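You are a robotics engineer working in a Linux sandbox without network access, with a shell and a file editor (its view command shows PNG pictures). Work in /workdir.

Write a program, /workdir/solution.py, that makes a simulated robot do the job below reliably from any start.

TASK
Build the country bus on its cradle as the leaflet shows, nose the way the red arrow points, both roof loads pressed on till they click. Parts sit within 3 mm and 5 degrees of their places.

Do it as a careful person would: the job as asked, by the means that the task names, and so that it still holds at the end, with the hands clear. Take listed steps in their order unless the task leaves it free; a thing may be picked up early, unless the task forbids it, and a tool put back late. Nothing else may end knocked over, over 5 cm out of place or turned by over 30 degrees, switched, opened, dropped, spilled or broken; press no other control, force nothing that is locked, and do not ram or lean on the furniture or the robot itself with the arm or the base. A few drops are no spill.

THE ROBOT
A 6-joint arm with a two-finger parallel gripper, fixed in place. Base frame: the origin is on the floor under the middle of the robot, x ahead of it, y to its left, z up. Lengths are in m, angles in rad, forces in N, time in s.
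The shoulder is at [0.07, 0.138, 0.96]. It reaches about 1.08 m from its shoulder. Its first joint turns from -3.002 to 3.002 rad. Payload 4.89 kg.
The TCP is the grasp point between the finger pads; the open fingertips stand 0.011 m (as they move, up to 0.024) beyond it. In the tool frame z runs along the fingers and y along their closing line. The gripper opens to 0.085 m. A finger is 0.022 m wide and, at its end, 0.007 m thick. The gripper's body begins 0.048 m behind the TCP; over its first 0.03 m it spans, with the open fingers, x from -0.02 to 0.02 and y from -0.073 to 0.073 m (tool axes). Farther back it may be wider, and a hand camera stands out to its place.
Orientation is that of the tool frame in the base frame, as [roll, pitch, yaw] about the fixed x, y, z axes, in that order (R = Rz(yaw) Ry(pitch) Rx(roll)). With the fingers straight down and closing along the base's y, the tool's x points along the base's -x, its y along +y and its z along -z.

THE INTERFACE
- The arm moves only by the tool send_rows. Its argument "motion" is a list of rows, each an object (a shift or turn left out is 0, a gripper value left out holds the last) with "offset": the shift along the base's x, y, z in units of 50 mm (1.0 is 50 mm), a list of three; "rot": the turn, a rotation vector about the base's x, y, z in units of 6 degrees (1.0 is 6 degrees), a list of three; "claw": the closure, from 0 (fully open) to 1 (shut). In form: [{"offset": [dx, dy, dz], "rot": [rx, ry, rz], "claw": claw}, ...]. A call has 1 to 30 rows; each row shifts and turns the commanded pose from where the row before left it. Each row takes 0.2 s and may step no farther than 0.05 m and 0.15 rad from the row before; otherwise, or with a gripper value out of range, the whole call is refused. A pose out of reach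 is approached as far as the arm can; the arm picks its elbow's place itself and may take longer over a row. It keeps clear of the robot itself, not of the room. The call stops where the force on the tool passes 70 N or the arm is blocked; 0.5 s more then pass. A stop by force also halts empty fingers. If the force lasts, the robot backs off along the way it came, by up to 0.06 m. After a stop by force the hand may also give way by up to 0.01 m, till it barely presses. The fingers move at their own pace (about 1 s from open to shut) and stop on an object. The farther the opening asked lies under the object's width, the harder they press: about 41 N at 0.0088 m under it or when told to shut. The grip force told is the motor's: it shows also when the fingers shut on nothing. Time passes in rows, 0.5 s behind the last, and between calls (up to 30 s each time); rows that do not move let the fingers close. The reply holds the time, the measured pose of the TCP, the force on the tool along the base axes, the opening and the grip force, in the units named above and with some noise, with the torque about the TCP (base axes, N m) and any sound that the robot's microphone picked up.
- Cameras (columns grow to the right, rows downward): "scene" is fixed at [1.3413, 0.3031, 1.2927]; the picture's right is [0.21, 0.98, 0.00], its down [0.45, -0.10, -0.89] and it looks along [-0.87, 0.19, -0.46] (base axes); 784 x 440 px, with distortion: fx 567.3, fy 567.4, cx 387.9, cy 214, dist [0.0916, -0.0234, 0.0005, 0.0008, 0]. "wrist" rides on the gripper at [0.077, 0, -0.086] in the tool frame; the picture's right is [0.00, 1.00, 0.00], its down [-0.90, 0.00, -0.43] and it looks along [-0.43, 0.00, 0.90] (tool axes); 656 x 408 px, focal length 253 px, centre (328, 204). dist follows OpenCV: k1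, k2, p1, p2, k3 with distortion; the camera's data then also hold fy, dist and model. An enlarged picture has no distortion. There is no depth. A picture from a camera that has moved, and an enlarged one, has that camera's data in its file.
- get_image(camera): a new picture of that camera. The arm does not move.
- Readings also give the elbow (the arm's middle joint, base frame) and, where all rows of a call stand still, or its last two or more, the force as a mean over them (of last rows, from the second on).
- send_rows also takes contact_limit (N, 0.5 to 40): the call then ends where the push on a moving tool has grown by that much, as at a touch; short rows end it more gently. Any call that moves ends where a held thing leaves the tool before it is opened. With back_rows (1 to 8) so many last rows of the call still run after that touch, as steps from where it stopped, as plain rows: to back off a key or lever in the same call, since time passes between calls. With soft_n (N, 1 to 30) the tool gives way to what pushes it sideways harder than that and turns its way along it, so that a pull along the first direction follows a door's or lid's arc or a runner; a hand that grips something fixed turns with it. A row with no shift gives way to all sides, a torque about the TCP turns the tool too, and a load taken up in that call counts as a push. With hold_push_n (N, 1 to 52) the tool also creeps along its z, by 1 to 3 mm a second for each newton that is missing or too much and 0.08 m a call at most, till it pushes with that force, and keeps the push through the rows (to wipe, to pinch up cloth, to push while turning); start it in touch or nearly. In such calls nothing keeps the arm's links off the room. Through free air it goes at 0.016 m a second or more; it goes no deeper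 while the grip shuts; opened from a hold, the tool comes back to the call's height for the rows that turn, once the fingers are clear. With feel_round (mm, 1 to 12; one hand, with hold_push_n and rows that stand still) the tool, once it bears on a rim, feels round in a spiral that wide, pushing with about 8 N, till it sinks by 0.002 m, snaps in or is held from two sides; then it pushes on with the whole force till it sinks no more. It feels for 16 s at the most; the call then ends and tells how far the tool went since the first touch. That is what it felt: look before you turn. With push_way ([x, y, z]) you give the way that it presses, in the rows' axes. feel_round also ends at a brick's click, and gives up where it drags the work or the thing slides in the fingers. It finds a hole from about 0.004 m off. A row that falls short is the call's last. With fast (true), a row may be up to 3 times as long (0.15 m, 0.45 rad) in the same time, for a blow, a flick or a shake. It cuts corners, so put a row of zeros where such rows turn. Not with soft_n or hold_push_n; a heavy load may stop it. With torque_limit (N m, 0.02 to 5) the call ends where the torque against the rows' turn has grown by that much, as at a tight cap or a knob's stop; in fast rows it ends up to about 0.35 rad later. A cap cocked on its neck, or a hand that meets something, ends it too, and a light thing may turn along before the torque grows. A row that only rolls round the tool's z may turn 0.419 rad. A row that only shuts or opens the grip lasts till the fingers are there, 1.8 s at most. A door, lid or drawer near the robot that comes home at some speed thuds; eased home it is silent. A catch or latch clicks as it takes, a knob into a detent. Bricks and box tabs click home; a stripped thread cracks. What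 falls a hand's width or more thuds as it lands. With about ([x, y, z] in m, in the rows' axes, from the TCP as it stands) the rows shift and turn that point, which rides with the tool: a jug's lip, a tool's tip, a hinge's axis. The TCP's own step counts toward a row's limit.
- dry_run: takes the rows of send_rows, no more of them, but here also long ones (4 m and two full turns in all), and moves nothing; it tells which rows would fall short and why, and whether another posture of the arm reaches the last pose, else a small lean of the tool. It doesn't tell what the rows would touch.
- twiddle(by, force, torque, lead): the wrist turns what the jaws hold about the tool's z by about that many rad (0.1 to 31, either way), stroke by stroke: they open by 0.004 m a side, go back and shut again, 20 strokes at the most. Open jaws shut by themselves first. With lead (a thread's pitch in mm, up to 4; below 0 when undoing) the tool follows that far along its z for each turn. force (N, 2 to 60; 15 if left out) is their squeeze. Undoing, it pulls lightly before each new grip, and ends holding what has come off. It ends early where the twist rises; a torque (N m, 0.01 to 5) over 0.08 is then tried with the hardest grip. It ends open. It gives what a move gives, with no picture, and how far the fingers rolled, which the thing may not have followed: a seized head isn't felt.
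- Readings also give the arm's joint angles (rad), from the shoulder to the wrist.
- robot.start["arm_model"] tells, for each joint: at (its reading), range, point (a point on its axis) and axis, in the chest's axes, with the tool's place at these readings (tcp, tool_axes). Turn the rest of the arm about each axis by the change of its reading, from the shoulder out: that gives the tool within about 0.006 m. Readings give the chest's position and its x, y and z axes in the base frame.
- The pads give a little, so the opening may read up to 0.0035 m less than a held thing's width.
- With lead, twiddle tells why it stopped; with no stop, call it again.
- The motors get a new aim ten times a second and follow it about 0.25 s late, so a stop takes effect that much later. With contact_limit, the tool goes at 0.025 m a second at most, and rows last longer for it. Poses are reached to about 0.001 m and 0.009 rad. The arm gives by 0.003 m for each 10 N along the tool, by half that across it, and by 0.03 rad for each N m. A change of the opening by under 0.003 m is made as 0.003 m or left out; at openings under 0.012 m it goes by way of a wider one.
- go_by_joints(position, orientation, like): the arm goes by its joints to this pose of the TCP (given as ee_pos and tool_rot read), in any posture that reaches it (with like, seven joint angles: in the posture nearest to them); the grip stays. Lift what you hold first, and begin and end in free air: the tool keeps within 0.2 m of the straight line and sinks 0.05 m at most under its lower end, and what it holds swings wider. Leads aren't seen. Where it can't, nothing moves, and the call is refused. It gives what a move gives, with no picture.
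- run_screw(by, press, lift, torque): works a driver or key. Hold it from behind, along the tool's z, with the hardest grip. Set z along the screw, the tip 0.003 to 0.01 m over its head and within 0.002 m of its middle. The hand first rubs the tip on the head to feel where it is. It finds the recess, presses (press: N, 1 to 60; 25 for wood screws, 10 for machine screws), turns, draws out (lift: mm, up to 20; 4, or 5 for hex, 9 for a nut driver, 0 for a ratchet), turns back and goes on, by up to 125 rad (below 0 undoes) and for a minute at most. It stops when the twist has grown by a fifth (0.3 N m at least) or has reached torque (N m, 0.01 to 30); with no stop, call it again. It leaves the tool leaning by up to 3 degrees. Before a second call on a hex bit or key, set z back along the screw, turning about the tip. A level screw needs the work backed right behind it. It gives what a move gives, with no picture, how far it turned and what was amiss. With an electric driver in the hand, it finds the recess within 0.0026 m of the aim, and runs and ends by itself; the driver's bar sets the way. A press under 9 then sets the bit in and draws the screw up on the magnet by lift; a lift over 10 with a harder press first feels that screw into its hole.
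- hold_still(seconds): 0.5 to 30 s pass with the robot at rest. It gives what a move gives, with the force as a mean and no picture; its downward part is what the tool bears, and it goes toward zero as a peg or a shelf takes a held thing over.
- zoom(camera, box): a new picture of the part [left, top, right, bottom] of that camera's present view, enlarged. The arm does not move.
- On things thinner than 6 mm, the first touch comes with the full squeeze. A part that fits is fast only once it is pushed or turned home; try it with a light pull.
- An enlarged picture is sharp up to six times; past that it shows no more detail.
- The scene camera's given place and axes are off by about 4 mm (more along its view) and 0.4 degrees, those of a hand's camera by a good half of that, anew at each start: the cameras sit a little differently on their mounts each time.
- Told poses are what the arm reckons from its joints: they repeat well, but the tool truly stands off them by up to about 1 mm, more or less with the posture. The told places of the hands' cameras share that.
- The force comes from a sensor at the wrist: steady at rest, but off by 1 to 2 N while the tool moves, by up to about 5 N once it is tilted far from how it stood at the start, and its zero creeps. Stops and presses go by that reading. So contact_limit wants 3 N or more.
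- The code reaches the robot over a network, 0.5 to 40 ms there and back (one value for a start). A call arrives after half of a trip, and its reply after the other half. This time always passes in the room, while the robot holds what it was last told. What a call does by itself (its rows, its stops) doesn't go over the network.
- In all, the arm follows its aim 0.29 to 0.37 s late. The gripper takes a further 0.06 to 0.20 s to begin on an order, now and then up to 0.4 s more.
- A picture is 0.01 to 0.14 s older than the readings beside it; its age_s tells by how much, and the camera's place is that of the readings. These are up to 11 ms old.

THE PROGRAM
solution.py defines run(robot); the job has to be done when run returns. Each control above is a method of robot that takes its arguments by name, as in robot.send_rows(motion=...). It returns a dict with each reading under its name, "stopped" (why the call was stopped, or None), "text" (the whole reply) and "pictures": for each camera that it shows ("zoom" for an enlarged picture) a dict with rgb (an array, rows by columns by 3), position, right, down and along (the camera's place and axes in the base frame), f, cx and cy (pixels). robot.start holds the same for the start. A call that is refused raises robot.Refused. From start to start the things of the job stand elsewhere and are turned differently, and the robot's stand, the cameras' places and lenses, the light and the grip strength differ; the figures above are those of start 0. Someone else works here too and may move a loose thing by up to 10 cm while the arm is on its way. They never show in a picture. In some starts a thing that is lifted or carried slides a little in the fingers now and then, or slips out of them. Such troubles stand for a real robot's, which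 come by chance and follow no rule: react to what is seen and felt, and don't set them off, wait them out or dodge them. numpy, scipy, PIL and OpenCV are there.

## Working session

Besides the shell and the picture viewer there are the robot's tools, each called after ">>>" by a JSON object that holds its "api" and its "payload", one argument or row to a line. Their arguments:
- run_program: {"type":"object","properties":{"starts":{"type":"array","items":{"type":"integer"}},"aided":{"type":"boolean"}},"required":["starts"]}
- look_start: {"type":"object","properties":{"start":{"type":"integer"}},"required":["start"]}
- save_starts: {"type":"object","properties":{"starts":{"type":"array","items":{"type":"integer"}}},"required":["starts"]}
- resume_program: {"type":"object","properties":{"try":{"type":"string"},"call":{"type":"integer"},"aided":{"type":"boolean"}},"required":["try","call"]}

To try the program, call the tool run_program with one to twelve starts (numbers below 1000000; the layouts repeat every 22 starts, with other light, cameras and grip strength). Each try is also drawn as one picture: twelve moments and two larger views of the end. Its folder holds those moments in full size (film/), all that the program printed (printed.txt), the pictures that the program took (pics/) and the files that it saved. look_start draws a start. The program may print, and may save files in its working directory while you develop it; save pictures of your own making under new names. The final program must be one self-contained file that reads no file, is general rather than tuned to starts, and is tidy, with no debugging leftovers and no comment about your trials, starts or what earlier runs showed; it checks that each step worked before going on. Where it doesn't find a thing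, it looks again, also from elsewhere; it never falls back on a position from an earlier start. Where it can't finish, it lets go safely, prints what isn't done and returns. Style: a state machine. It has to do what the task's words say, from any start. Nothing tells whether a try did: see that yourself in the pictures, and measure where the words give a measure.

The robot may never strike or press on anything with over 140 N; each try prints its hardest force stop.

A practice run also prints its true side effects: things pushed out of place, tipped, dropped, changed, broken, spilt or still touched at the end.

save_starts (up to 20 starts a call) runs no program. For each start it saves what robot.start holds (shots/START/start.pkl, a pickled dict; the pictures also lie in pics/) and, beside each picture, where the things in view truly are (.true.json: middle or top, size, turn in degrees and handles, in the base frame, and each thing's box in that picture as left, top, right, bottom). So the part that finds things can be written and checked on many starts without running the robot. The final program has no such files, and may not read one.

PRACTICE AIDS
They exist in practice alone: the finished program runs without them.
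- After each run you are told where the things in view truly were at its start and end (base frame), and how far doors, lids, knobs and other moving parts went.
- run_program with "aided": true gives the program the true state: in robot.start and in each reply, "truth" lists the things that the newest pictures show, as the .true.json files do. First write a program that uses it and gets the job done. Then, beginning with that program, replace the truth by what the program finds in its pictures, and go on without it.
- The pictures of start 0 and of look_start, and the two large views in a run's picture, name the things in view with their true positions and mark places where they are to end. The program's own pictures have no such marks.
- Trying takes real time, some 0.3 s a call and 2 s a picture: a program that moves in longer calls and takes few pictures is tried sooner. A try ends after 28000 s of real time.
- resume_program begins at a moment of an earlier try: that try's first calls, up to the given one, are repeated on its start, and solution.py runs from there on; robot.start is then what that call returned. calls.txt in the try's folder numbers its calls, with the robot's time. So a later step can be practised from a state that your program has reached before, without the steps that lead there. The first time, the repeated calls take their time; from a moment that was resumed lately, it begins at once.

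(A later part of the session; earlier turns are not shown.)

```bash
cd /workdir; cat src/60_world.py src/70_eyes.py
```

```text
# ---------------------------------------------------------------- what is known of the table

WORK_AREA = np.array([0.58, 0.40])


class World:
    """The table, the bodies that have been recognised on it, and the clutter that has not."""

    def __init__(self, chain):
        self.chain, self.cradle, self.bodies = chain, None, []
        self.relief, self.ground = np.zeros((0, 3)), np.zeros((0, 3))
        self.headroom, self._clutter = 0.29, None
        self.built, self.lost = [], {}

    @property
    def table(self):
        return self.cradle.T[2, 3]

    def add(self, body):
        self.bodies.append(body)
        self.account_for(body.cloud())

    def forget(self, body):
        """Drops a body that is not where it was, and notes where to begin looking for it."""
        self.bodies.remove(body)
        self.lost[body.kind] = body.middle()
        if body in self.built:
            self.built.remove(body)

    def loose(self):
        return [body for body in self.bodies if body.kind in KIT and body not in self.built]

    def lacks(self, kind):
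        return sum(body.kind is kind for body in self.bodies) < kind.count

    def others(self, body):
        return [other for other in self.bodies if other is not body]

    def account_for(self, cloud):
        """Notes that a known thing has stood there, so that its place is table and not clutter."""
        self.ground = np.vstack([self.ground, cloud[::7]])
        self._clutter = None

    def add_relief(self, points):
        local = apply(inverse(self.cradle.T), points)
        self.relief = np.vstack([self.relief, points[(local[:, 2] > 12 * MM) & (np.abs(local[:, :2]) < 0.8).all(1)]])
        self._clutter = None

    def clutter(self):
        """Columns of points under the relief that no known thing accounts for."""
        if self._clutter is None:
            strange = cKDTree(self.ground[:, :2]).query(self.relief[:, :2], distance_upper_bound=0.02)[0] > 18 * MM
            local = apply(inverse(self.cradle.T), self.relief[strange])
            self._clutter = apply(self.cradle.T, columns(local))
        return self._clutter

    def obstacles(self, without=None):
        """All but the given body. What has been built is measured well and gets a small margin."""
        clouds = [(body.cloud(), 1.0 * MM if body in self.built else 2 * MM) for body in self.others(without)]
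        clouds.append((self.clutter(), 5 * MM))
        return Obstacles(self.chain, self.table + self.headroom, np.vstack([cloud for cloud, _ in clouds]),
                         np.concatenate([np.full(len(cloud), margin) for cloud, margin in clouds]))

    def in_work_area(self, place):
        return (np.abs(apply(inverse(self.cradle.T), place)[:2]) < WORK_AREA).all()

    def levels(self, place, radius, without=None):
        """The heights of the table and of the upward faces near the place."""
        heights = [self.table]
        for body in self.others(without):
            skin = apply(body.T, body.model.skin[body.model.skin_normals @ body.T[2, :3] > 0.95])
            near = skin[np.linalg.norm((skin - place)[:, :2], axis=1) < radius, 2]
            for height in np.sort(near):
                if np.sum(np.abs(near - height) < MM) > 5 and np.abs(np.array(heights) - height).min() > 4 * MM:
                    heights.append(height)
        return heights

    def free_spots(self, body, count):
        """Places on the table, in easy reach, with room for the body and the hand."""
        outline = ConvexHull(self.ground[:, :2]).equations
        low, high = self.ground.min(0), self.ground.max(0)
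        spots = np.array(list(itertools.product(np.arange(low[0], high[0], 0.015), np.arange(low[1], high[1], 0.015))))
        within_table = -(spots @ outline[:, :2].T + outline[:, 2]).max(1)
        room = cKDTree(self.obstacles(body).points[:, :2]).query(spots)[0] - body.model.radius
        away = np.linalg.norm(spots - self.chain.base[:2], axis=1)
        merit = (np.minimum(room, 0.09) + 0.3 * np.minimum(within_table - body.model.radius, 0.02)
                 - 0.5 * np.maximum(np.abs(away - EASY_REACH) - 0.1, 0) - 0.05 * np.linalg.norm(spots - body.middle()[:2], axis=1))
        merit[(room < -0.3 * body.model.radius) | (within_table < 0.5 * body.model.radius)] = -np.inf
        chosen = []
        while len(chosen) < count and np.isfinite(merit.max()):
            chosen.append(spots[np.argmax(merit)])
            merit[np.linalg.norm(spots - chosen[-1], axis=1) < 0.08] = -np.inf
        return chosen


def columns(points):
    """Fills the space under the points. A tall thing is taken to be as tall all along its length."""
    cell, half = 8 * MM, 101
    top, index = np.zeros((2 * half, 2 * half), np.float32), np.floor(points[:, :2] / cell).astype(int) + half
    voxels, counts = np.unique(np.c_[index, np.round(points[:, 2] / cell)].astype(int), axis=0, return_counts=True)
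    np.maximum.at(top, tuple(voxels[counts >= 4, :2].T), voxels[counts >= 4, 2] * cell)
    labels, _ = ndimage.label(ndimage.binary_dilation(top > 0))
    area, tallest = np.bincount(labels[top > 0], minlength=labels.max() + 1), np.zeros(labels.max() + 1)
    np.maximum.at(tallest, labels, top)
    top[(area < np.where(tallest < 30 * MM, 16, 6))[labels]] = 0
    top = ndimage.grey_closing(top, 5)
    labels, count = ndimage.label(ndimage.binary_dilation(top > 0.09, iterations=2))
    everywhere = np.argwhere(top >= 0)
    for label in range(1, count + 1):
        cells = np.argwhere((labels == label) & (top > 0.09))
        if len(cells) > 60:
            axes = np.linalg.svd(cells - cells.mean(0), full_matrices=False)[2].T
            along, across = (cells @ axes).T
            u, v = (everywhere @ axes).T
            covered = (u > along.min() - 1) & (u < along.max() + 1) & (v > across.min()) & (v < across.max())
            profile = [top[tuple(cells[np.abs(across - place) < 1].T)].max(initial=0) for place in v[covered]]
            np.maximum.at(top, tuple(everywhere[covered].T), profile)
    cells = np.argwhere(top > 0)
    heights = top[tuple(cells.T)]
    return np.vstack([np.c_[(cells + 0.5 - half) * cell, heights - drop][heights > drop] for drop in np.arange(0, 0.4, 0.025)])


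# ---------------------------------------------------------------- looking

SURE, LIKELY, DOUBTFUL = 0.5, 0.36, 0.22
TABLE_HEIGHTS = np.arange(0.55, 0.95, 0.025)
SURVEY_STATIONS = [(0.36, -0.16), (0.03, -0.16), (-0.3, -0.16), (-0.3, 0.14), (0.03, 0.14), (0.36, 0.14)]
UPRIGHT = leeway(20 * MM, [0.05 * DEG, 0.05 * DEG, 5 * DEG])
IN_SEAT = leeway([0.7 * MM, 0.7 * MM, 0.25 * MM], 0.6 * DEG)
ARM_ERROR = leeway(0.2 * MM, 0.04 * DEG)


def in_fingers(tool, slide, swing):
    """The leeway of a thing that can slide and swing between the pads."""
    return leeway([slide, 0.6 * MM, slide], [0.5 * DEG, swing, 0.5 * DEG], tool)


def slants(R, slope, ways=(X, Y, -X, -Y)):
    """Directions of sight that go down at that slope, along the given ways in the axes R."""
    return [unit(slope * unit(R[:3, :3] @ way * [1, 1, 0]) - Z) for way in ways]


def best_of(bodies):
    return max(bodies, key=lambda body: body.quality, default=Body(CRADLE, np.eye(4)))


def cradle_in(picture, enlarge=None):
    """The likeliest cradle in a picture, at any table height."""
    found = []
    for place in leads(picture, CRADLE, 1 - explained(picture, ()), TABLE_HEIGHTS.mean())[:6]:
        if norm(place[:2]) < 1.3:
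            closer = enlarge(picture, place[None], 1.5 * CRADLE.model.radius) if enlarge else picture
            found += recognise(closer, CRADLE, place, TABLE_HEIGHTS, (), UPRIGHT)
    return best_of(found)


class Eyes:
    """Takes the hand's camera where it is needed, and keeps the world's bodies true to its pictures."""

    def __init__(self, arm, world):
        self.arm, self.world, self.hunches = arm, world, []

    def look_at(self, target, distance, wanted=(-Z,), size=None, **options):
        arm, obstacles = self.arm, self.world.obstacles()
        T = viewpoint(obstacles, arm.T, arm.opening, target, distance, wanted, size or distance, **options)
        path = transit(obstacles, arm.T, T, arm.opening)
        with contextlib.suppress(NoWay):
            arm.go(path)
        return arm.picture()

    def locate_cradle(self):
        """Looks down from high up: where the fixed camera has the cradle, and else all round the robot."""
        arm, chain = self.arm, self.arm.chain
        high = chain.base[2] + 0.25
        arm.go([shifted(arm.T, Z * (high - arm.T[2, 3]))])
        for sweep in np.array([0, 50, 100, 150, -50, -100, -150]) * DEG:
            hint, places = cradle_in(arm.scene_picture()), [chain.base + 0.6 * turn(Z * sweep) @ X]
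            for place in ([hint.middle()] if hint.quality > DOUBTFUL else []) + places:
                out = (place - chain.base) * [1, 1, 0]
                at = chain.base + unit(out) * np.clip(norm(out), 0.45, 0.7)
                arm.go(chain.arc(arm.T, pose(np.r_[at[:2], high], turn(Z * np.arctan2(out[1], out[0])) @ DOWN)))
                cradle = cradle_in(arm.picture(), arm.enlarge)
                if cradle.quality > LIKELY:
                    return cradle
        return None

    def calibrate(self, distance):
        """Measures the cradle, and the camera's place on the hand, from four sides."""
        cradle, pictures = self.world.cradle, []
        for way in slants(cradle.T, 0.5):
            wide = self.look_at(cradle.middle(), distance, [way], 0.05)
            pictures.append(self.arm.enlarge(wide, cradle.cloud(), 15 * MM))
        for reach in (8 * MM, 2 * MM):
            fit(pictures, {cradle: UPRIGHT}, others=self.world.bodies, reach=reach, slip=leeway(0.3 * MM, 0.03 * DEG),
                mount=leeway(4 * MM, 0.3 * DEG))
        rivals = [cradle, Body(CRADLE, spun(CRADLE, cradle.T, np.pi))]
        for rival in rivals:
            rival.quality = quality(pictures, rival, self.world.others(cradle))
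        cradle.T = best_of(rivals).T
        if best_of(rivals).quality < LIKELY:
            raise Trouble("the cradle is not clear in the pictures")

    def survey(self):
        """Maps the table round the cradle from pairs of pictures, and recognises what lies there."""
        arm, world = self.arm, self.world
        for station in SURVEY_STATIONS:
            first = self.look_at(apply(world.cradle.T, np.r_[station, 0]), 0.425, lengthwise=world.cradle.T[:3, 0])
            aside = arm.T[:3, :2] @ [20 * MM, 35 * MM] * [1, 1, 0]
            arm.go([max((shifted(arm.T, s * aside) for s in (-1, 1)), key=lambda T: arm.chain.solve(T)[1])])
            second = arm.picture()
            world.add_relief(stereo_points(first, second, world.table))
            self.search(second, [RACK] + KIT)

    def search(self, wide, kinds, leaning=False):
        """Follows the picture's leads to the missing things of these kinds."""
        world, eye = self.world, wide.camera()[:3, 3]
        clutter = world.clutter()
        tall = cKDTree(clutter[clutter[:, 2] > world.table + 80 * MM])
        for kind in filter(world.lacks, kinds):
            places = [place for place in leads(wide, kind, 1 - explained(wide, world.bodies), world.table)
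                      if world.in_work_area(place) and norm(place - eye) < 1.6 * (eye[2] - world.table)
                      and in_sight(wide, place + 0.7 * kind.model.radius * np.array([X, Y, -X, -Y]), ()).sum() > 2
                      and tall.query(np.linspace(eye, place, 60))[0].min() > 13 * MM]
            for place in places[:kind.count + 3]:
                picture = self.arm.enlarge(wide, place[None], 1.4 * kind.model.radius + 12 * MM)
                levels = world.levels(place, 15 * MM)
                body = best_of(recognise(picture, kind, place, levels, world.bodies))
                if leaning and body.quality < SURE:
                    body = best_of([body] + recognise_leaning(picture, kind, place, levels[:2], world.bodies))
                if any(body.cuts(other) for other in world.bodies if other.kind is kind):
                    continue
                if body.quality > SURE:
                    world.add(body)
                elif body.quality > DOUBTFUL:
                    self.hunches.append(body)
                if not world.lacks(kind):
                    break

    def follow_hunches(self, kind):
        """Takes a close look at the likeliest of the doubtful sightings of that kind."""
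        hunches = sorted((body for body in self.hunches if body.kind is kind), key=lambda body: -body.quality)
        self.hunches = [body for body in self.hunches if body.kind is not kind]
        for _ in range(3):
            hunches = [body for body in hunches if not any(body.cuts(other) for other in self.world.bodies
                                                           if other.kind is kind)]
            if hunches and self.world.lacks(kind):
                body = hunches[0]
                hunches = [other for other in hunches if norm(other.middle() - body.middle()) > 20 * MM]
                if self.inspect(body):
                    self.world.add(body)

    def track_down(self, kind, everywhere):
        """Looks for the missing things of a kind: near where one was lost, and then all over."""
        world, views = self.world, []
        if kind in world.lost:
            place = np.r_[world.lost.pop(kind)[:2], world.table]
            views += [(place, 0.3, -Z)] + [(place, 0.3, way) for way in slants(world.cradle.T, 0.6, (Y, X, -X))]
        for way in [-Z] + slants(world.cradle.T, 0.5, (Y, X, -X)) if everywhere else ():
            views += [(apply(world.cradle.T, np.r_[station, 0]), 0.36, way) for station in SURVEY_STATIONS]
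        self.follow_hunches(kind)
        for count, (place, distance, way) in enumerate(views):
            if world.lacks(kind):
                with contextlib.suppress(NoWay):
                    self.search(self.look_at(place, distance, [way]), [kind], leaning=count > 0)
                    self.follow_hunches(kind)

    def inspect(self, body):
        """Takes a close look at a loose body and corrects its pose; tells whether it is there.

        A body that does not show well as lying flat gets a second look from another side.
        """
        kind, world, pictures = body.kind, self.world, []
        others, rivals = world.others(body), [Body(kind, body.T)]
        wanted = slants(body.T, 0.7, kind.telling) if kind.telling else slants(world.cradle.T, 0.5)
        levels = world.levels(body.middle(), 15 * MM, body)
        for give, enough in ((ON_LEVEL, 0.62), (FREE, LIKELY)):
            wide = self.look_at(body.middle(), 0.17 + 0.8 * kind.model.radius, wanted, kind.model.radius + 10 * MM)
            pictures.append(self.arm.enlarge(wide, body.cloud(), 20 * MM))
            rivals += recognise(pictures[-1], kind, body.middle(), levels, others)
            if give is FREE and best_of(rivals).quality < SURE:
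                rivals += recognise_leaning(pictures[-1], kind, body.middle(), levels[:2], others)
            for rival in rivals:
                fit(pictures, {rival: give}, others=others, reach=2 * MM if give is ON_LEVEL else 4 * MM)
                rival.quality = quality(pictures, rival, others)
            best = best_of(rivals)
            if best.quality > enough and (give is FREE or self.lies_flat(best, levels)):
                body.T, body.quality = best.T, best.quality
                self.recheck(wide, body)
                return True
            if colour_support(pictures, best, others)[0] < 0.35:
                break
            across = wide.camera()[:3, 0]
            wanted = slants(np.eye(3), 0.6, (across, -across))
        return False

    @staticmethod
    def lies_flat(body, levels):
        """Whether the body is in one of its rests on one of the levels."""
        ups = np.array([rest[2, :3] @ body.kind.twins[:, :3, :3] for rest in body.kind.rests]).reshape(-1, 3)
        upright = (ups @ body.T[2, :3]).max() > np.cos((8 if len(body.kind.twins) >= ROUND else 2) * DEG)
        return upright and np.abs(np.array(levels) - body.cloud()[:, 2].min()).min() < 1.5 * MM

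    def recheck(self, wide, known):
        """Forgets the loose bodies, other than the known one, that the picture shows to be gone."""
        world, eye = self.world, wide.camera()[:3, 3]
        clutter = cKDTree(world.clutter())
        for body in world.loose():
            if body is not known and norm(body.middle() - eye) < 0.4 \
                    and clutter.query(np.linspace(eye, body.middle(), 40))[0].min() > 15 * MM + body.model.radius / 2:
                colours, seen = colour_support([wide], body, world.bodies)
                if seen > 0.12 and colours < 0.3:
                    world.forget(body)

    def register(self, pictures, without=None, give=IN_SEAT):
        """Sets the pictures' standpoints by the cradle; returns the built parts' poses as they show."""
        world = self.world
        copies = {body: Body(body.kind, body.T) for body in world.built[1:] if body is not without}
        rest = [body for body in world.bodies if body not in copies]
        fit(pictures, dict.fromkeys(copies.values(), give), [world.cradle], rest, 1.5 * MM, ARM_ERROR)
        return {body: copy.T for body, copy in copies.items()}

    def measure(self, body, give):
        """Fits a body at the cradle to a picture from where the arm stands.

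        Returns the picture, its enlarged part and the built parts' poses.
        """
        wide = self.arm.picture()
        picture = self.arm.enlarge(wide, body.cloud(), 18 * MM)
        built = self.register([wide, picture], body)
        fit([picture], {body: give}, others=self.world.bodies, reach=2 * MM)
        body.quality = quality([picture], body, self.world.bodies)
        return wide, picture, built

    def measure_held(self, body):
        """The like for the body in the fingers. The farther it has slid or swung, the better that has to show."""
        tool, others, expected = self.arm.T, self.world.others(body), body.T
        wide, picture, built = self.measure(body, in_fingers(tool, MM, DEG))

        def moved(view, swing, slide):
            rival = Body(body.kind, shifted(tool @ pose(R=turn(Y * swing * DEG)) @ inverse(tool) @ expected, slide * MM))
            fit([view], {rival: in_fingers(tool, 4 * MM, (8 if swing else 1.5) * DEG)}, others=others, reach=3.5 * MM)
            rival.quality = quality([view], rival, others)
            return rival

        def merit(rival):
            distance, angle = apart(body.kind, rival.T, expected)
            return rival.quality - 0.04 * min(distance / (3 * MM), 1) - 0.12 * min(angle / (10 * DEG), 1)

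        down = -way_out(tool)
        slides = [way * length for way in (down, tool[:3, 2]) for length in (3, 7, 12)]
        rivals = [body] + [moved(picture, 0, slide) for slide in slides[:3 if down @ tool[:3, 2] > 0.95 else 6]]
        rivals += [moved(picture, swing, down * length) for swing in (-12, 12) for length in (0, 6)]
        if best_of(rivals).quality < LIKELY:
            rivals += [moved(wide, side * swing, down * length)
                       for swing in (28, 45, 65, 90) for side in (-1, 1) for length in (0, 8)]
        best = max(rivals, key=merit)
        body.T, body.quality = best.T, best.quality
        return built

    def look_over_bus(self):
        """Each built part that shows from three sides, with its likeness as it shows and the match of its colours."""
        world, pictures, shown = self.world, [], []
        middle = apply(world.cradle.T, 70 * MM * Z)
        side = Y * np.sign(world.cradle.T[:3, 1] @ (middle - self.arm.chain.base))
        for way in slants(world.cradle.T, 1.0, (side + X, side, side - X)):
            wide = self.look_at(middle, 0.27, [way], 0.14)
            pictures.append(self.arm.enlarge(wide, np.vstack([body.cloud() for body in world.built]), 5 * MM))
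        for body, T in self.register(pictures, give=leeway(1.5 * MM, 2 * DEG)).items():
            sight = Body(body.kind, T)
            colours, seen = colour_support(pictures, sight, world.others(body))
            sight.quality = colours * edge_support(pictures, sight, world.others(body))
            if seen > 0.1:
                shown.append((body, sight, colours))
        return shown
```

```bash
cd /workdir; cat src/20_models.py src/25_hand.py
```

```text
# ---------------------------------------------------------------- the kit

def pair(make):
    """The pieces that make(side) gives for both sides."""
    return [piece for side in (-1, 1) for piece in make(side)]


def patch(x, y, z, normal, colour):
    """A rectangular print; its span along the normal is a single place."""
    corners = [[x, b, c] for b, c in ((y[0], z[0]), (y[1], z[0]), (y[1], z[1]), (y[0], z[1]))] if normal[0] else \
              [[a, y, c] for a, c in ((x[0], z[0]), (x[1], z[0]), (x[1], z[1]), (x[0], z[1]))]
    return [Print(corners, normal, colour)]


def turns(axis, count, about=(0, 0, 0)):
    """The poses that split a full turn about the axis into equal steps."""
    about = np.array(about, float) * MM
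    return [pose(about - R @ about, R) for R in (turn(axis * 2 * np.pi * k / count) for k in range(count))]


@dataclass
class Site:
    """Two faces that the fingers can take: their middle (mm), normal, distance (mm) and a cost."""
    at: tuple
    axis: np.ndarray
    width: float
    cost: float = 0.0
    curved: bool = False


class Kind:
    """A sort of thing: its shape, the colours that give it away, its symmetries and its grip sites.

    Where it looks much the same both ways round, telling gives the lines of sight that settle it.
    """

    def __init__(self, name, pieces, keys, twins=(np.eye(4),), sites=(), step=2.0, count=1, telling=()):
        self.name, self.keys, self.sites, self.count, self.telling = name, keys.split(), sites, count, telling
        self.model, self.twins = Model(pieces, step), np.array(twins)
        self.rests = self._rests() if sites else [np.eye(4)]

    def _rests(self):
        """The poses in which it can lie on a table at height zero."""
        hull, weight = Solid(self.model.corners, ""), self.model.skin.mean(0)
        rests = []
        for plane in sorted(hull.planes, key=lambda plane: -np.abs(plane[:3]).max()):
            down = plane[:3]
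            foot = weight - (weight @ down + plane[3]) * down
            around = foot + 1.5 * MM * np.array([T[:3, :2] @ [1, 0] for T in turns(Z, 8)]) @ align(Z, down).T
            known = any((self.twins[:, :3, :3] @ down @ -rest[2, :3]).max() > np.cos(14 * DEG) for rest in rests)
            if hull.depth(around).max() < 0.01 * MM and not known and norm(foot - weight) < 45 * MM:
                rests.append(pose(-Z * plane[3], align(down, -Z)))
        return rests

    def wobble(self, T):
        """A cost for leaving the thing at this pose on a table: high if it rolls or tips easily."""
        corners, weight = apply(T, self.model.corners), apply(T, self.model.skin.mean(0))
        foot = corners[corners[:, 2] < corners[:, 2].min() + 0.3 * MM]
        sides = ConvexHull(foot[:, :2], qhull_options="QJ").equations
        tipping = -(sides[:, :2] @ weight[:2] + sides[:, 2]).max() / (weight[2] - foot[0, 2])
        return 4 * max(0.0, 1 - tipping / 0.3)

    def twin_near(self, T, other):
        """Of the poses that look the same as T, the one that is turned least from the other."""
        twins = T @ self.twins
        best = twins[np.argmax((twins[:, :3, :3] * other[:3, :3]).sum((1, 2)))]
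        if len(twins) < ROUND:
            return best
        axis = best[:3, :3] @ unit(rotvec(self.twins[1]))
        return pose(best[:3, 3], turn(axis * (difference(other, best)[3:] @ axis)) @ best[:3, :3])


def round_twins(axis, flip=None):
    flips = [np.eye(4)] if flip is None else turns(flip, 2)
    return [F @ T for F in flips for T in turns(axis, ROUND)]


ROUND = 24

CRADLE = Kind(
    "cradle",
    box(270, 110, (0, 10), "wood", bevel=0.8) + box(210, 28, (9, 26), "wood", bevel=0.6)
    + box(60, 14, (24, 32), "wood", top=1.3)
    + [Print([(35, -46.2, 10), (80.6, -46.2, 10), (80.6, -39.8, 10), (35, -39.8, 10)], Z, "red"),
       Print([(80.6, -52, 10), (105.1, -43, 10), (80.6, -34, 10)], Z, "red")]
    + [Lathe([(9, 3.2), (10.5, 3.2)], "silver", at=(x, y, 0)) for x in (-126, 126) for y in (-46, 46)],
    "wood", step=4)

RACK = Kind(
    "rack",
    pocketed((-17, 142.6), 64, (0, 15.6), "wood",
             [((x - 7.1, x + 7.1), width, (6, 40)) for x, width in ((0, 50), (70.2, 50), (124, 36))]),
    "wood", step=4)

CHASSIS = Kind(
    "chassis",
    box(230, 35, (0, 6.8), "black") + box((-115, -71.7), 35, (6.8, 30.8), "black", top=1.3)
    + box((-64.4, 81.5), 35, (6.8, 30.8), "black", top=1.3)
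    + pocketed((88.9, 115), 35, (6.8, 30.8), "black", [((97, 120), 17.5, (11.5, 21))])
    + box((-56, -6), 16, (28, 36), "wood", top=1.3) + box((64.5, 79.5), 23, (28, 36), "wood", top=1.3),
    "black", step=3,
    sites=[Site((x, 0, 21), Y, 35, abs(x) / 40) for x in (-40, -20, 0, 20, 40)]
    + [Site((0, 0, 7), Y, 35, 1.5)] + [Site((x, y, 15.4), Z, 30.8, x / 40) for x in (10, 40) for y in (-9, 9)])

WHEEL_SET = Kind(
    "wheel set",
    [Lathe([(-19, 3), (19, 3)], "silver", Y)]
    + pair(lambda s: [Lathe([(19, 17.9), (21, 19.9), (27, 19.9), (29, 17.9)], "black", s * Y),
                      Lathe([(18.85, 10.1), (29.15, 10.1)], "yellow", s * Y)]),
    "black", round_twins(Y, X), count=2,
    sites=[Site((0, 0, 0), Y, 58), Site((0, 24, 0), X, 39.8, 1.5, True)])

BUMPER = Kind(
    "bumper",
    box((0, 8.2), 56, (0, 14), "silver", bevel=1.0) + box((-17, 2), 14.2, (0, 7.8), "wood", bevel=0.6),
    "wood silver", step=1.5,
    sites=[Site((4.1, 0, 7), Y, 56), Site((4.1, 0, 7), Z, 14, 0.5), Site((4.1, 19.5, 7), X, 8.2, 1.0),
           Site((4.1, -19.5, 7), X, 8.2, 1.0), Site((-10, 0, 3.9), Y, 14.2, 1.0), Site((-10, 0, 3.9), Z, 7.8, 1.0)])

BONNET = Kind(
    "bonnet",
    box(54, 40, (0, 27.8), "red") + pair(lambda s: box((-24, 22), (20.5 * s, 29 * s), (0, 7.4), "yellow", bevel=1.9))
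    + patch(27, (-9.4, 9.4), (2.2, 23), X, "black"),
    "red", telling=(X, -X),
    sites=[Site((0, 0, 19), Y, 40), Site((0, 0, 16), X, 54, 0.3), Site((0, 0, 14), Z, 27.8, 0.5)])

BODY = Kind(
    "body",
    box(178, 58, (0, 9.4), "blue")
    + pair(lambda s: [piece for a, b in ((11.5, 30.5), (53.5, 72.6), (85.4, 89))
                      for piece in box((a * s, b * s), 52, (9.4, 19.2), "blue", top=1.3)])
    + pair(lambda s: box(175, (23.6 * s, 27 * s), (9.4, 19.2), "blue", top=1.3)
           + box(178, (25.1 * s, 29 * s), (9.4, 30), "blue", bevel=0.5)
           + [mark for z in (2, 25.2) for mark in patch((-86, 86), 29 * s, (z, z + 2), s * Y, "any")]
           + [Print([(34.4 * k + x, 29 * s, 14.5 + z) for x, z in ((-17, 0), (0, -8.9), (17, 0), (0, 8.9))], s * Y, "any")
              for k in range(-2, 3)]),
    "blue", turns(Z, 2), step=3,
    sites=[Site((x, 0, 19), Y, 58, x / 30) for x in (0, 15, 30, 45, 75)] + [Site((x, 0, 8), Y, 58, 1.5 + x / 30) for x in (0, 75)]
    + [Site((x, y, 17), X, width, cost) for x, width, cost in ((0, 61, 1.2), (71.25, 35.5, 2.0)) for y in (-5, 5)]
    + [Site((0, 27, 15), Z, 30, 2.0)])

BENCH = Kind(
    "bench",
    box(22, 46, (0, 18.4), "orange", bevel=0.6) + box((-11, -5.4), 46, (17, 42), "orange", bevel=0.6),
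    "orange", count=3,
    sites=[Site((-8.2, 0, 31), X, 5.6, 0.2), Site((-8.2, 0, 32), Y, 46), Site((-2, 0, 12), Y, 46),
           Site((0, 0, 10), X, 22, 0.3), Site((-8.2, 0, 21), Z, 42, 1.0)])

PANEL_SITES = [Site((0, 0, 54), Y, 46), Site((0, 0, 56), X, 12, 0.1), Site((0, 0, 42), Y, 46, 0.3),
               Site((0, 0, 30), Y, 46, 0.6), Site((0, 0, 34), Z, 68, 1.0)]

WINDSCREEN = Kind(
    "windscreen",
    box(12, 46, (0, 68), "yellow", top=1.3, foot=0.8)
    + pair(lambda s: pair(lambda t: patch(6 * s, (1.3 * t, 19.4 * t), (34.2, 57.2), s * X, "any"))),
    "yellow", turns(Z, 2), sites=PANEL_SITES)

TAIL_BOARD = Kind(
    "tail board",
    box(12, 46, (0, 68), "green", top=1.3, foot=0.8) + patch(-6, (-21, 21), (48.3, 60.3), -X, "any")
    + [Lathe([(5, 3.5), (22, 3.5), (23, 2.5)], "wood", -X, (0, 0, 28.1))],
    "green", sites=PANEL_SITES)

SPARE_WHEEL = Kind(
    "spare wheel",
    [Lathe([(-6, 15.9), (6, 15.9)], "black", X), Lathe([(-6.2, 9.1), (6.2, 9.1)], "yellow", X),
     Lathe([(-6.3, 4.1), (6.3, 4.1)], "any", X)],
    "black", round_twins(X, Z), step=1.5,
    sites=[Site((0, 0, 0), Y, 31.8, 0, True), Site((0, 0, 0), X, 12.4, 0.5)])

ROOF = Kind(
    "roof",
    box(188, 58, (0, 11.5), "cream") + box((82.3, 88), 47, (10.5, 25.5), "red", bevel=0.8)
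    + pair(lambda s: box((-90, 70), (24 * s, 28 * s), (10.5, 17.4), "red", bevel=0.6))
    + [Lathe([(10.5, r), (20.4, r), (21.4, r - 0.9)], "wood", at=(x, 0, 0)) for x, r in ((-40, 4.9), (30, 2.9))],
    "cream", step=3,
    sites=[Site((x, 0, 7), Y, 58, abs(x) / 30) for x in (-75, -45, -30, -15, 0, 15, 30, 45, 75)]
    + [Site((0, y, 8.7), Z, 17.4, 2.0) for y in (-26, 26)])

SACK = Kind(
    "sack",
    [Lathe([(0, 15.7), (3, 17.9), (10, 18.3), (18, 18), (24, 14.1), (27.5, 11.2), (29, 6.3), (33.5, 9)], "tan", rounded=True),
     Lathe([(8.5, 18.35), (12.5, 18.35)], "green")],
    "tan green", round_twins(Z), step=1.5, sites=[Site((0, 0, 12), Y, 36, 0, True), Site((0, 0, 16.8), Z, 33.5, 1.0)])

CHURN = Kind(
    "churn",
    [Lathe([(0, 13), (20, 13), (28.6, 6.9), (32, 6.9)], "silver", rounded=True), Lathe([(32, 10), (35, 10)], "silver")],
    "silver", round_twins(Z), step=1.5, sites=[Site((0, 0, 12), Y, 26, 0, True), Site((0, 0, 17.5), Z, 35, 1.0)])

KIT = [CHASSIS, BODY, ROOF, BENCH, BONNET, WINDSCREEN, TAIL_BOARD, WHEEL_SET, SPARE_WHEEL, SACK, BUMPER, CHURN]


# ---------------------------------------------------------------- the hand's shape

FULL_OPENING = 85 * MM
LENS = pose((0.077, 0, -0.086), np.array([Y, unit(np.array([-0.903, 0, -0.43])), unit(np.array([-0.43, 0, 0.903]))]).T)


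def tip_reach(opening):
    """How far the fingertips stand beyond the TCP; they swing on 57 mm links."""
    return 24.2 * MM - 57 * MM + np.sqrt((57 * MM) ** 2 - (opening / 2 - 6 * MM) ** 2)


class HandShape:
    """The gripper's convex pieces in the tool frame at one opening."""
    known = {}

    def __init__(self, opening):
        w, e = opening / 2 / MM, tip_reach(opening) / MM
        sections = [(11, [(w, e), (w + 7, e), (w + 7, e - 38), (w, e - 38)]),
                    (8, [(w + 7, e - 5), (w + 13, e - 6), (w + 15, e - 38), (w + 7, e - 38)]),
                    (14, [(w + 1, e - 38), (w + 16, e - 33), (w + 36, e - 43), (w + 39, e - 60), (w + 1, e - 60)]),
                    (20, [(w + 1, e - 40), (w + 20, e - 40), (w + 39, e - 56), (75, -75), (75, -105), (6, -105), (6, -80)])]
        sides = [[Solid(np.array([(x, side * y, z) for x in (-half, half) for y, z in section]) * MM, "black")
                  for side in (-1, 1)] for half, section in sections]
        self.solids = [s for pair in sides for s in pair] + box(40, 50, (-105, -48), "black")
        housing = (Lathe([(-185, 41), (-78, 41)], "black").solids()
                   + box((-54, -25), 40, (-135, -72), "black")
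                   + box((25, 112), 42, (-130, -72), "black"))
        self.half = [s for s in self.solids + housing if s.high[1] > 0]
        self.corners = np.vstack([s.corners for s in self.solids + housing])
        self.centre, self.radius = np.array([0, 0, -0.05]), 0.11

    @classmethod
    def at(cls, opening):
        key = int(round(np.clip(opening, 0, FULL_OPENING) / MM))
        if key not in cls.known:
            cls.known[key] = cls(key * MM)
        return cls.known[key]
```

```bash
cd /workdir; cat src/30_vision.py
```

```text
# ---------------------------------------------------------------- pictures and pose fitting

class Body:
    """A thing of some kind, or a bare shape, at a pose."""

    def __init__(self, kind, T):
        self.kind, self.model, self.T = kind, getattr(kind, "model", kind), T
        self.quality = 0.0

    def cloud(self):
        return apply(self.T, self.model.cloud)

    def cuts(self, other):
        """Whether a good part of this body lies inside the other."""
        if norm(self.middle() - other.middle()) > self.model.radius + other.model.radius:
            return False
        core = apply(inverse(other.T) @ self.T, self.model.skin - 2 * MM * self.model.skin_normals)
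        return np.mean(other.model.colour_at(core) != "") > 0.05

    def middle(self):
        return apply(self.T, self.model.centre)


class Shot:
    """One standpoint of a camera. Its slip is how far it truly stands off its told place."""

    def __init__(self, mount=None, hand=()):
        self.mount = np.eye(4) if mount is None else mount
        self.hand = list(hand)
        self.slip = np.zeros(6)


class Picture:
    def __init__(self, data, shot):
        self.shot, self.f, self.centre = shot, data["f"], np.array([data["cx"], data["cy"]])
        self.rgb = np.ascontiguousarray(data["rgb"], np.uint8)
        if data.get("dist") is not None:
            K = np.array([[self.f, 0, data["cx"]], [0, data.get("fy", self.f), data["cy"]], [0, 0, 1]])
            self.rgb = cv2.undistort(self.rgb, K, np.array(data["dist"], float))
        axes = Rotation.from_matrix(np.array([data["right"], data["down"], data["along"]]).T)
        self.told = pose(data["position"], axes.as_matrix())
        self.size = np.array(self.rgb.shape[1::-1])
        self.grey = table_grey(self.rgb)
        self._slopes = self._tints = None

    def camera(self):
        return nudged(self.told @ self.shot.mount, self.shot.slip)

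    def project(self, points):
        """The points' pixels and depths."""
        q = apply(inverse(self.camera()), points)
        depth = np.maximum(q[..., 2], 1e-3)
        return q[..., :2] / depth[..., None] * self.f + self.centre, depth

    def rays(self, pixels):
        flat = (np.asarray(pixels, float) - self.centre) / self.f
        return np.concatenate([flat, np.ones_like(flat[..., :1])], -1) @ self.camera()[:3, :3].T

    def shows(self, pixels, margin=3):
        return ((pixels > margin) & (pixels < self.size - 1 - margin)).all(-1)

    def on_level(self, pixels, height):
        """Where the pixels' rays meet the level plane of that height."""
        eye, rays = self.camera()[:3, 3], self.rays(pixels)
        return eye + rays * (height - eye[2]) / np.minimum(rays[..., 2:], -1e-3)

    def reduced(self, factor):
        """A coarser copy."""
        small = copy.copy(self)
        small.rgb = cv2.resize(self.rgb, None, fx=1 / factor, fy=1 / factor, interpolation=cv2.INTER_AREA)
        small.f, small.centre, small.size = self.f / factor, self.centre / factor, np.array(small.rgb.shape[1::-1])
        small._slopes = small._tints = None
        return small

    def slopes(self):
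        """The colour gradients across and down, on a scale that lifts the dark tones."""
        if self._slopes is None:
            tone = cv2.GaussianBlur((self.rgb.astype(np.float32) / 255 + 0.02) ** 0.7, (0, 0), 0.9)
            self._slopes = [cv2.Scharr(tone, -1, dx, 1 - dx, scale=1 / 32) for dx in (1, 0)]
        return self._slopes

    def tints(self):
        """Hue, saturation and value, with the table's grey as white."""
        if self._tints is None:
            smooth = cv2.GaussianBlur(self.rgb.astype(np.float32), (0, 0), 0.8)
            self._tints = cv2.cvtColor(smooth / self.grey.astype(np.float32), cv2.COLOR_RGB2HSV)
        return self._tints

    def silhouette(self, body):
        mask = np.zeros(self.rgb.shape[:2], np.uint8)
        for solid in body.model.solids:
            pixels, depth = self.project(apply(body.T, solid.corners))
            if depth.min() > 5 * MM:
                cv2.fillConvexPoly(mask, cv2.convexHull(np.floor(pixels).astype(np.int32)), 1)
        return mask


def table_grey(rgb):
    """The colour of the commonest grey in a picture, which is the table's."""
    pixels = rgb[::5, ::5].reshape(-1, 3).clip(1).astype(float)
    chroma = np.log(pixels) - np.log(pixels).mean(1, keepdims=True)
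    usable, grey = (pixels.min(1) > 50) & (pixels.max(1) < 250), np.full(3, 128.0)
    for radius in (0.25, 0.15, 0.08, 0.05, 0.05):
        near = usable & (np.linalg.norm(chroma - np.log(grey) + np.log(grey).mean(), axis=1) < radius)
        if near.any():
            grey = np.median(pixels[near], 0)
    return grey


def sample(image, pixels):
    """The image's values at a 2-d array of pixel positions, given from the picture's corner."""
    return cv2.remap(image, (pixels - 0.5).astype(np.float32), None, cv2.INTER_LINEAR)


def in_sight(picture, points, bodies):
    """Which of the points are in the picture and hidden by none of the bodies."""
    eye = picture.camera()[:3, 3]
    seen = picture.shows(picture.project(points)[0])
    for body in list(bodies) + picture.shot.hand:
        which = np.flatnonzero(seen)
        to = body.middle() - eye
        if len(which) and (to @ to - (unit(points[which] - eye) @ to) ** 2).min() < body.model.radius ** 2:
            seen[which] = ~hidden_by(body.model.solids, body.T, eye, points[which])
    return seen


def visible_edges(picture, body, others, most=None):
    """The body's edge samples in the picture: points, normals in the picture and rim flags."""
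    eye = picture.camera()[:3, 3]
    points, tangents, rim = body.model.outline(apply(inverse(body.T), eye))
    points, tangents = apply(body.T, points), tangents @ body.T[:3, :3].T
    keep = np.abs((unit(points - eye) * tangents).sum(1)) < 0.95
    if most:
        keep &= np.arange(len(keep)) * 0.618034 % 1 < 2 * most / len(body.model.edge_rows)
    keep[keep] = in_sight(picture, points[keep], [body] + [b for b in others if b is not body])
    points, tangents = points[keep], tangents[keep]
    along = unit(picture.project(points + tangents * 0.1 * MM)[0] - picture.project(points)[0])
    return points, along[:, ::-1] * [-1, 1], rim[keep]


EDGE_CONTRAST = 0.012


class Match:
    """The edges that a picture shows near a body's own edges."""

    def __init__(self, picture, body, others, reach):
        self.picture, self.body = picture, body
        self.points, normals, self.rim = visible_edges(picture, body, others)
        self.count = len(self.points)
        if not self.count:
            return
        pixels, depth = picture.project(self.points)
        self.pixels, self.normals, self.pixel = pixels, normals, depth / picture.f
        span = int(np.clip(reach / np.median(self.pixel), 3, 60)) + 1
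        line = pixels[:, None] + normals[:, None] * np.arange(-span, span + 1)[:, None]
        side = normals[:, None, ::-1] * [-1.5, 1.5]
        gx, gy = (sum(sample(g, line + k * side) for k in (-1, 0, 1)) / 3 for g in picture.slopes())
        nx, ny = normals[:, 0, None, None], normals[:, 1, None, None]
        response = np.linalg.norm(gx * nx + gy * ny, axis=2) - 0.7 * np.linalg.norm(gy * nx - gx * ny, axis=2)
        before, here, after = response[:, :-2], response[:, 1:-1], response[:, 2:]
        peaks = np.where((here > before) & (here >= after), np.maximum(here, 0), 0)
        where = np.arange(1 - span, span) + 0.5 * (before - after) / np.minimum(before + after - 2 * here, -1e-9)
        best = np.argsort(-peaks, axis=1)[:, :5]
        height = np.take_along_axis(peaks, best, 1)
        self.strength = height ** 2 / (height ** 2 + EDGE_CONTRAST ** 2)
        self.offsets = np.where(height > 0, np.take_along_axis(where, best, 1), 0) * self.pixel[:, None]
        flat = (pixels - picture.centre) / picture.f
        self.across = np.c_[normals, -(normals * flat).sum(1)] @ picture.camera()[:3, :3].T

    def jacobian(self, pivot):
        return np.c_[self.across, np.cross(self.points - pivot, self.across)]

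    def pull(self, moved, blur):
        """For each sample, the offset of the edge that it belongs to and a weight."""
        blur = np.maximum(blur, 0.8 * self.pixel)[:, None]
        like = self.strength * np.exp(-0.5 * ((self.offsets - moved[:, None]) / blur) ** 2)
        total = like.sum(1) + 1e-12
        noise = np.hypot(0.6 * MM, 1.5 * self.pixel) * np.sqrt(2 * MM / self.body.model.step)
        return (like * self.offsets).sum(1) / total, total / (total + 0.15) / noise ** 2

    def found(self):
        """For each sample, how surely the picture has an edge right there."""
        close = np.abs(self.offsets) < np.maximum(0.5 * MM, 1.1 * self.pixel)[:, None]
        return (self.strength * close).max(1)


def leeway(shift, angle, R=None):
    """The information matrix of a pose that is known to these sigmas, in the axes R."""
    axes = np.kron(np.eye(2), np.eye(3) if R is None else R[:3, :3])
    return axes @ np.diag(np.r_[np.broadcast_to(shift, 3), np.broadcast_to(angle, 3)] ** -2.0) @ axes.T


def fit(pictures, loose, fixed=(), others=(), reach=2 * MM, slip=None, mount=None):
    """Moves the loose bodies till their edges lie on those in the pictures.

    loose maps each body to the leeway of its present pose. The fixed bodies are matched but stay
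    put; the others only hide things. With slip or mount (leeways) each shot's standpoint, or the
    camera's place on the hand, is fitted too.
    """
    shots = list(dict.fromkeys(picture.shot for picture in pictures))
    index = {item: 6 * k for k, item in enumerate(list(loose) + (shots if slip is not None else []))}
    size = 6 * len(index) + 6
    prior = np.zeros((size, size))
    for item, k in index.items():
        prior[k:k + 6, k:k + 6] = loose.get(item, slip)
    prior[-6:, -6:] = leeway(1e-7, 1e-7) if mount is None else mount
    scene = list(dict.fromkeys([*loose, *fixed, *others]))
    total = np.zeros(size)
    blurs = [reach]
    while blurs[-1] > 0.25 * MM:
        blurs.append(max(blurs[-1] * 0.5, 0.25 * MM))
    for blur in blurs:
        terms = []
        for picture in pictures:
            camera = picture.camera()
            for body in [*loose, *fixed]:
                match = Match(picture, body, scene, 2.5 * blur + 0.5 * MM)
                if not match.count:
                    continue
                J = np.zeros((match.count, size))
                by_camera = -match.jacobian(camera[:3, 3])
                J[:, -6:] = by_camera @ np.kron(np.eye(2), camera[:3, :3])
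                if body in index:
                    J[:, index[body]:index[body] + 6] = match.jacobian(body.T[:3, 3])
                if picture.shot in index:
                    J[:, index[picture.shot]:index[picture.shot] + 6] = by_camera
                terms.append((match, J))
        step = np.zeros(size)
        for share in (1.0, 1.0, 0.85, 0.85, 0.7, 0.7, 0.6, 0.6):
            H, g = prior.copy(), -prior @ total
            for match, J in terms:
                offset, weight = match.pull(J @ step, blur * share)
                H += J.T @ (J * weight[:, None])
                g += J.T @ (weight * offset)
            step = np.linalg.solve(H, g)
        total += step
        for item, k in index.items():
            if item in loose:
                item.T = nudged(item.T, step[k:k + 6])
            else:
                item.slip = item.slip + step[k:k + 6]
        if mount is not None:
            shots[0].mount[:] = shots[0].mount @ nudged(np.eye(4), step[-6:])


def edge_support(pictures, body, others):
    """How much of the body's visible outline the pictures bear out, on the whole and on its weakest side."""
    compass = np.array([np.cos(np.arange(8) * np.pi / 4), np.sin(np.arange(8) * np.pi / 4)])
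    found, weights, sides = [], [], []
    for picture in pictures:
        match = Match(picture, body, others, MM)
        if match.count:
            outward = np.sign((match.normals * (match.pixels - match.pixels.mean(0))).sum(1, keepdims=True))
            found.append(match.found())
            weights.append(np.where(match.rim, 1.0, 0.4))
            sides.append(np.maximum(outward * match.normals @ compass, 0) ** 2)
    if not found:
        return 0.0
    found, weights = np.concatenate(found), np.concatenate(weights)
    sides, whole = np.vstack(sides) * weights[:, None], found @ weights / weights.sum()
    return float(np.sqrt(whole * ((found @ sides + whole / 2) / (sides.sum(0) + 0.5)).min()))
```

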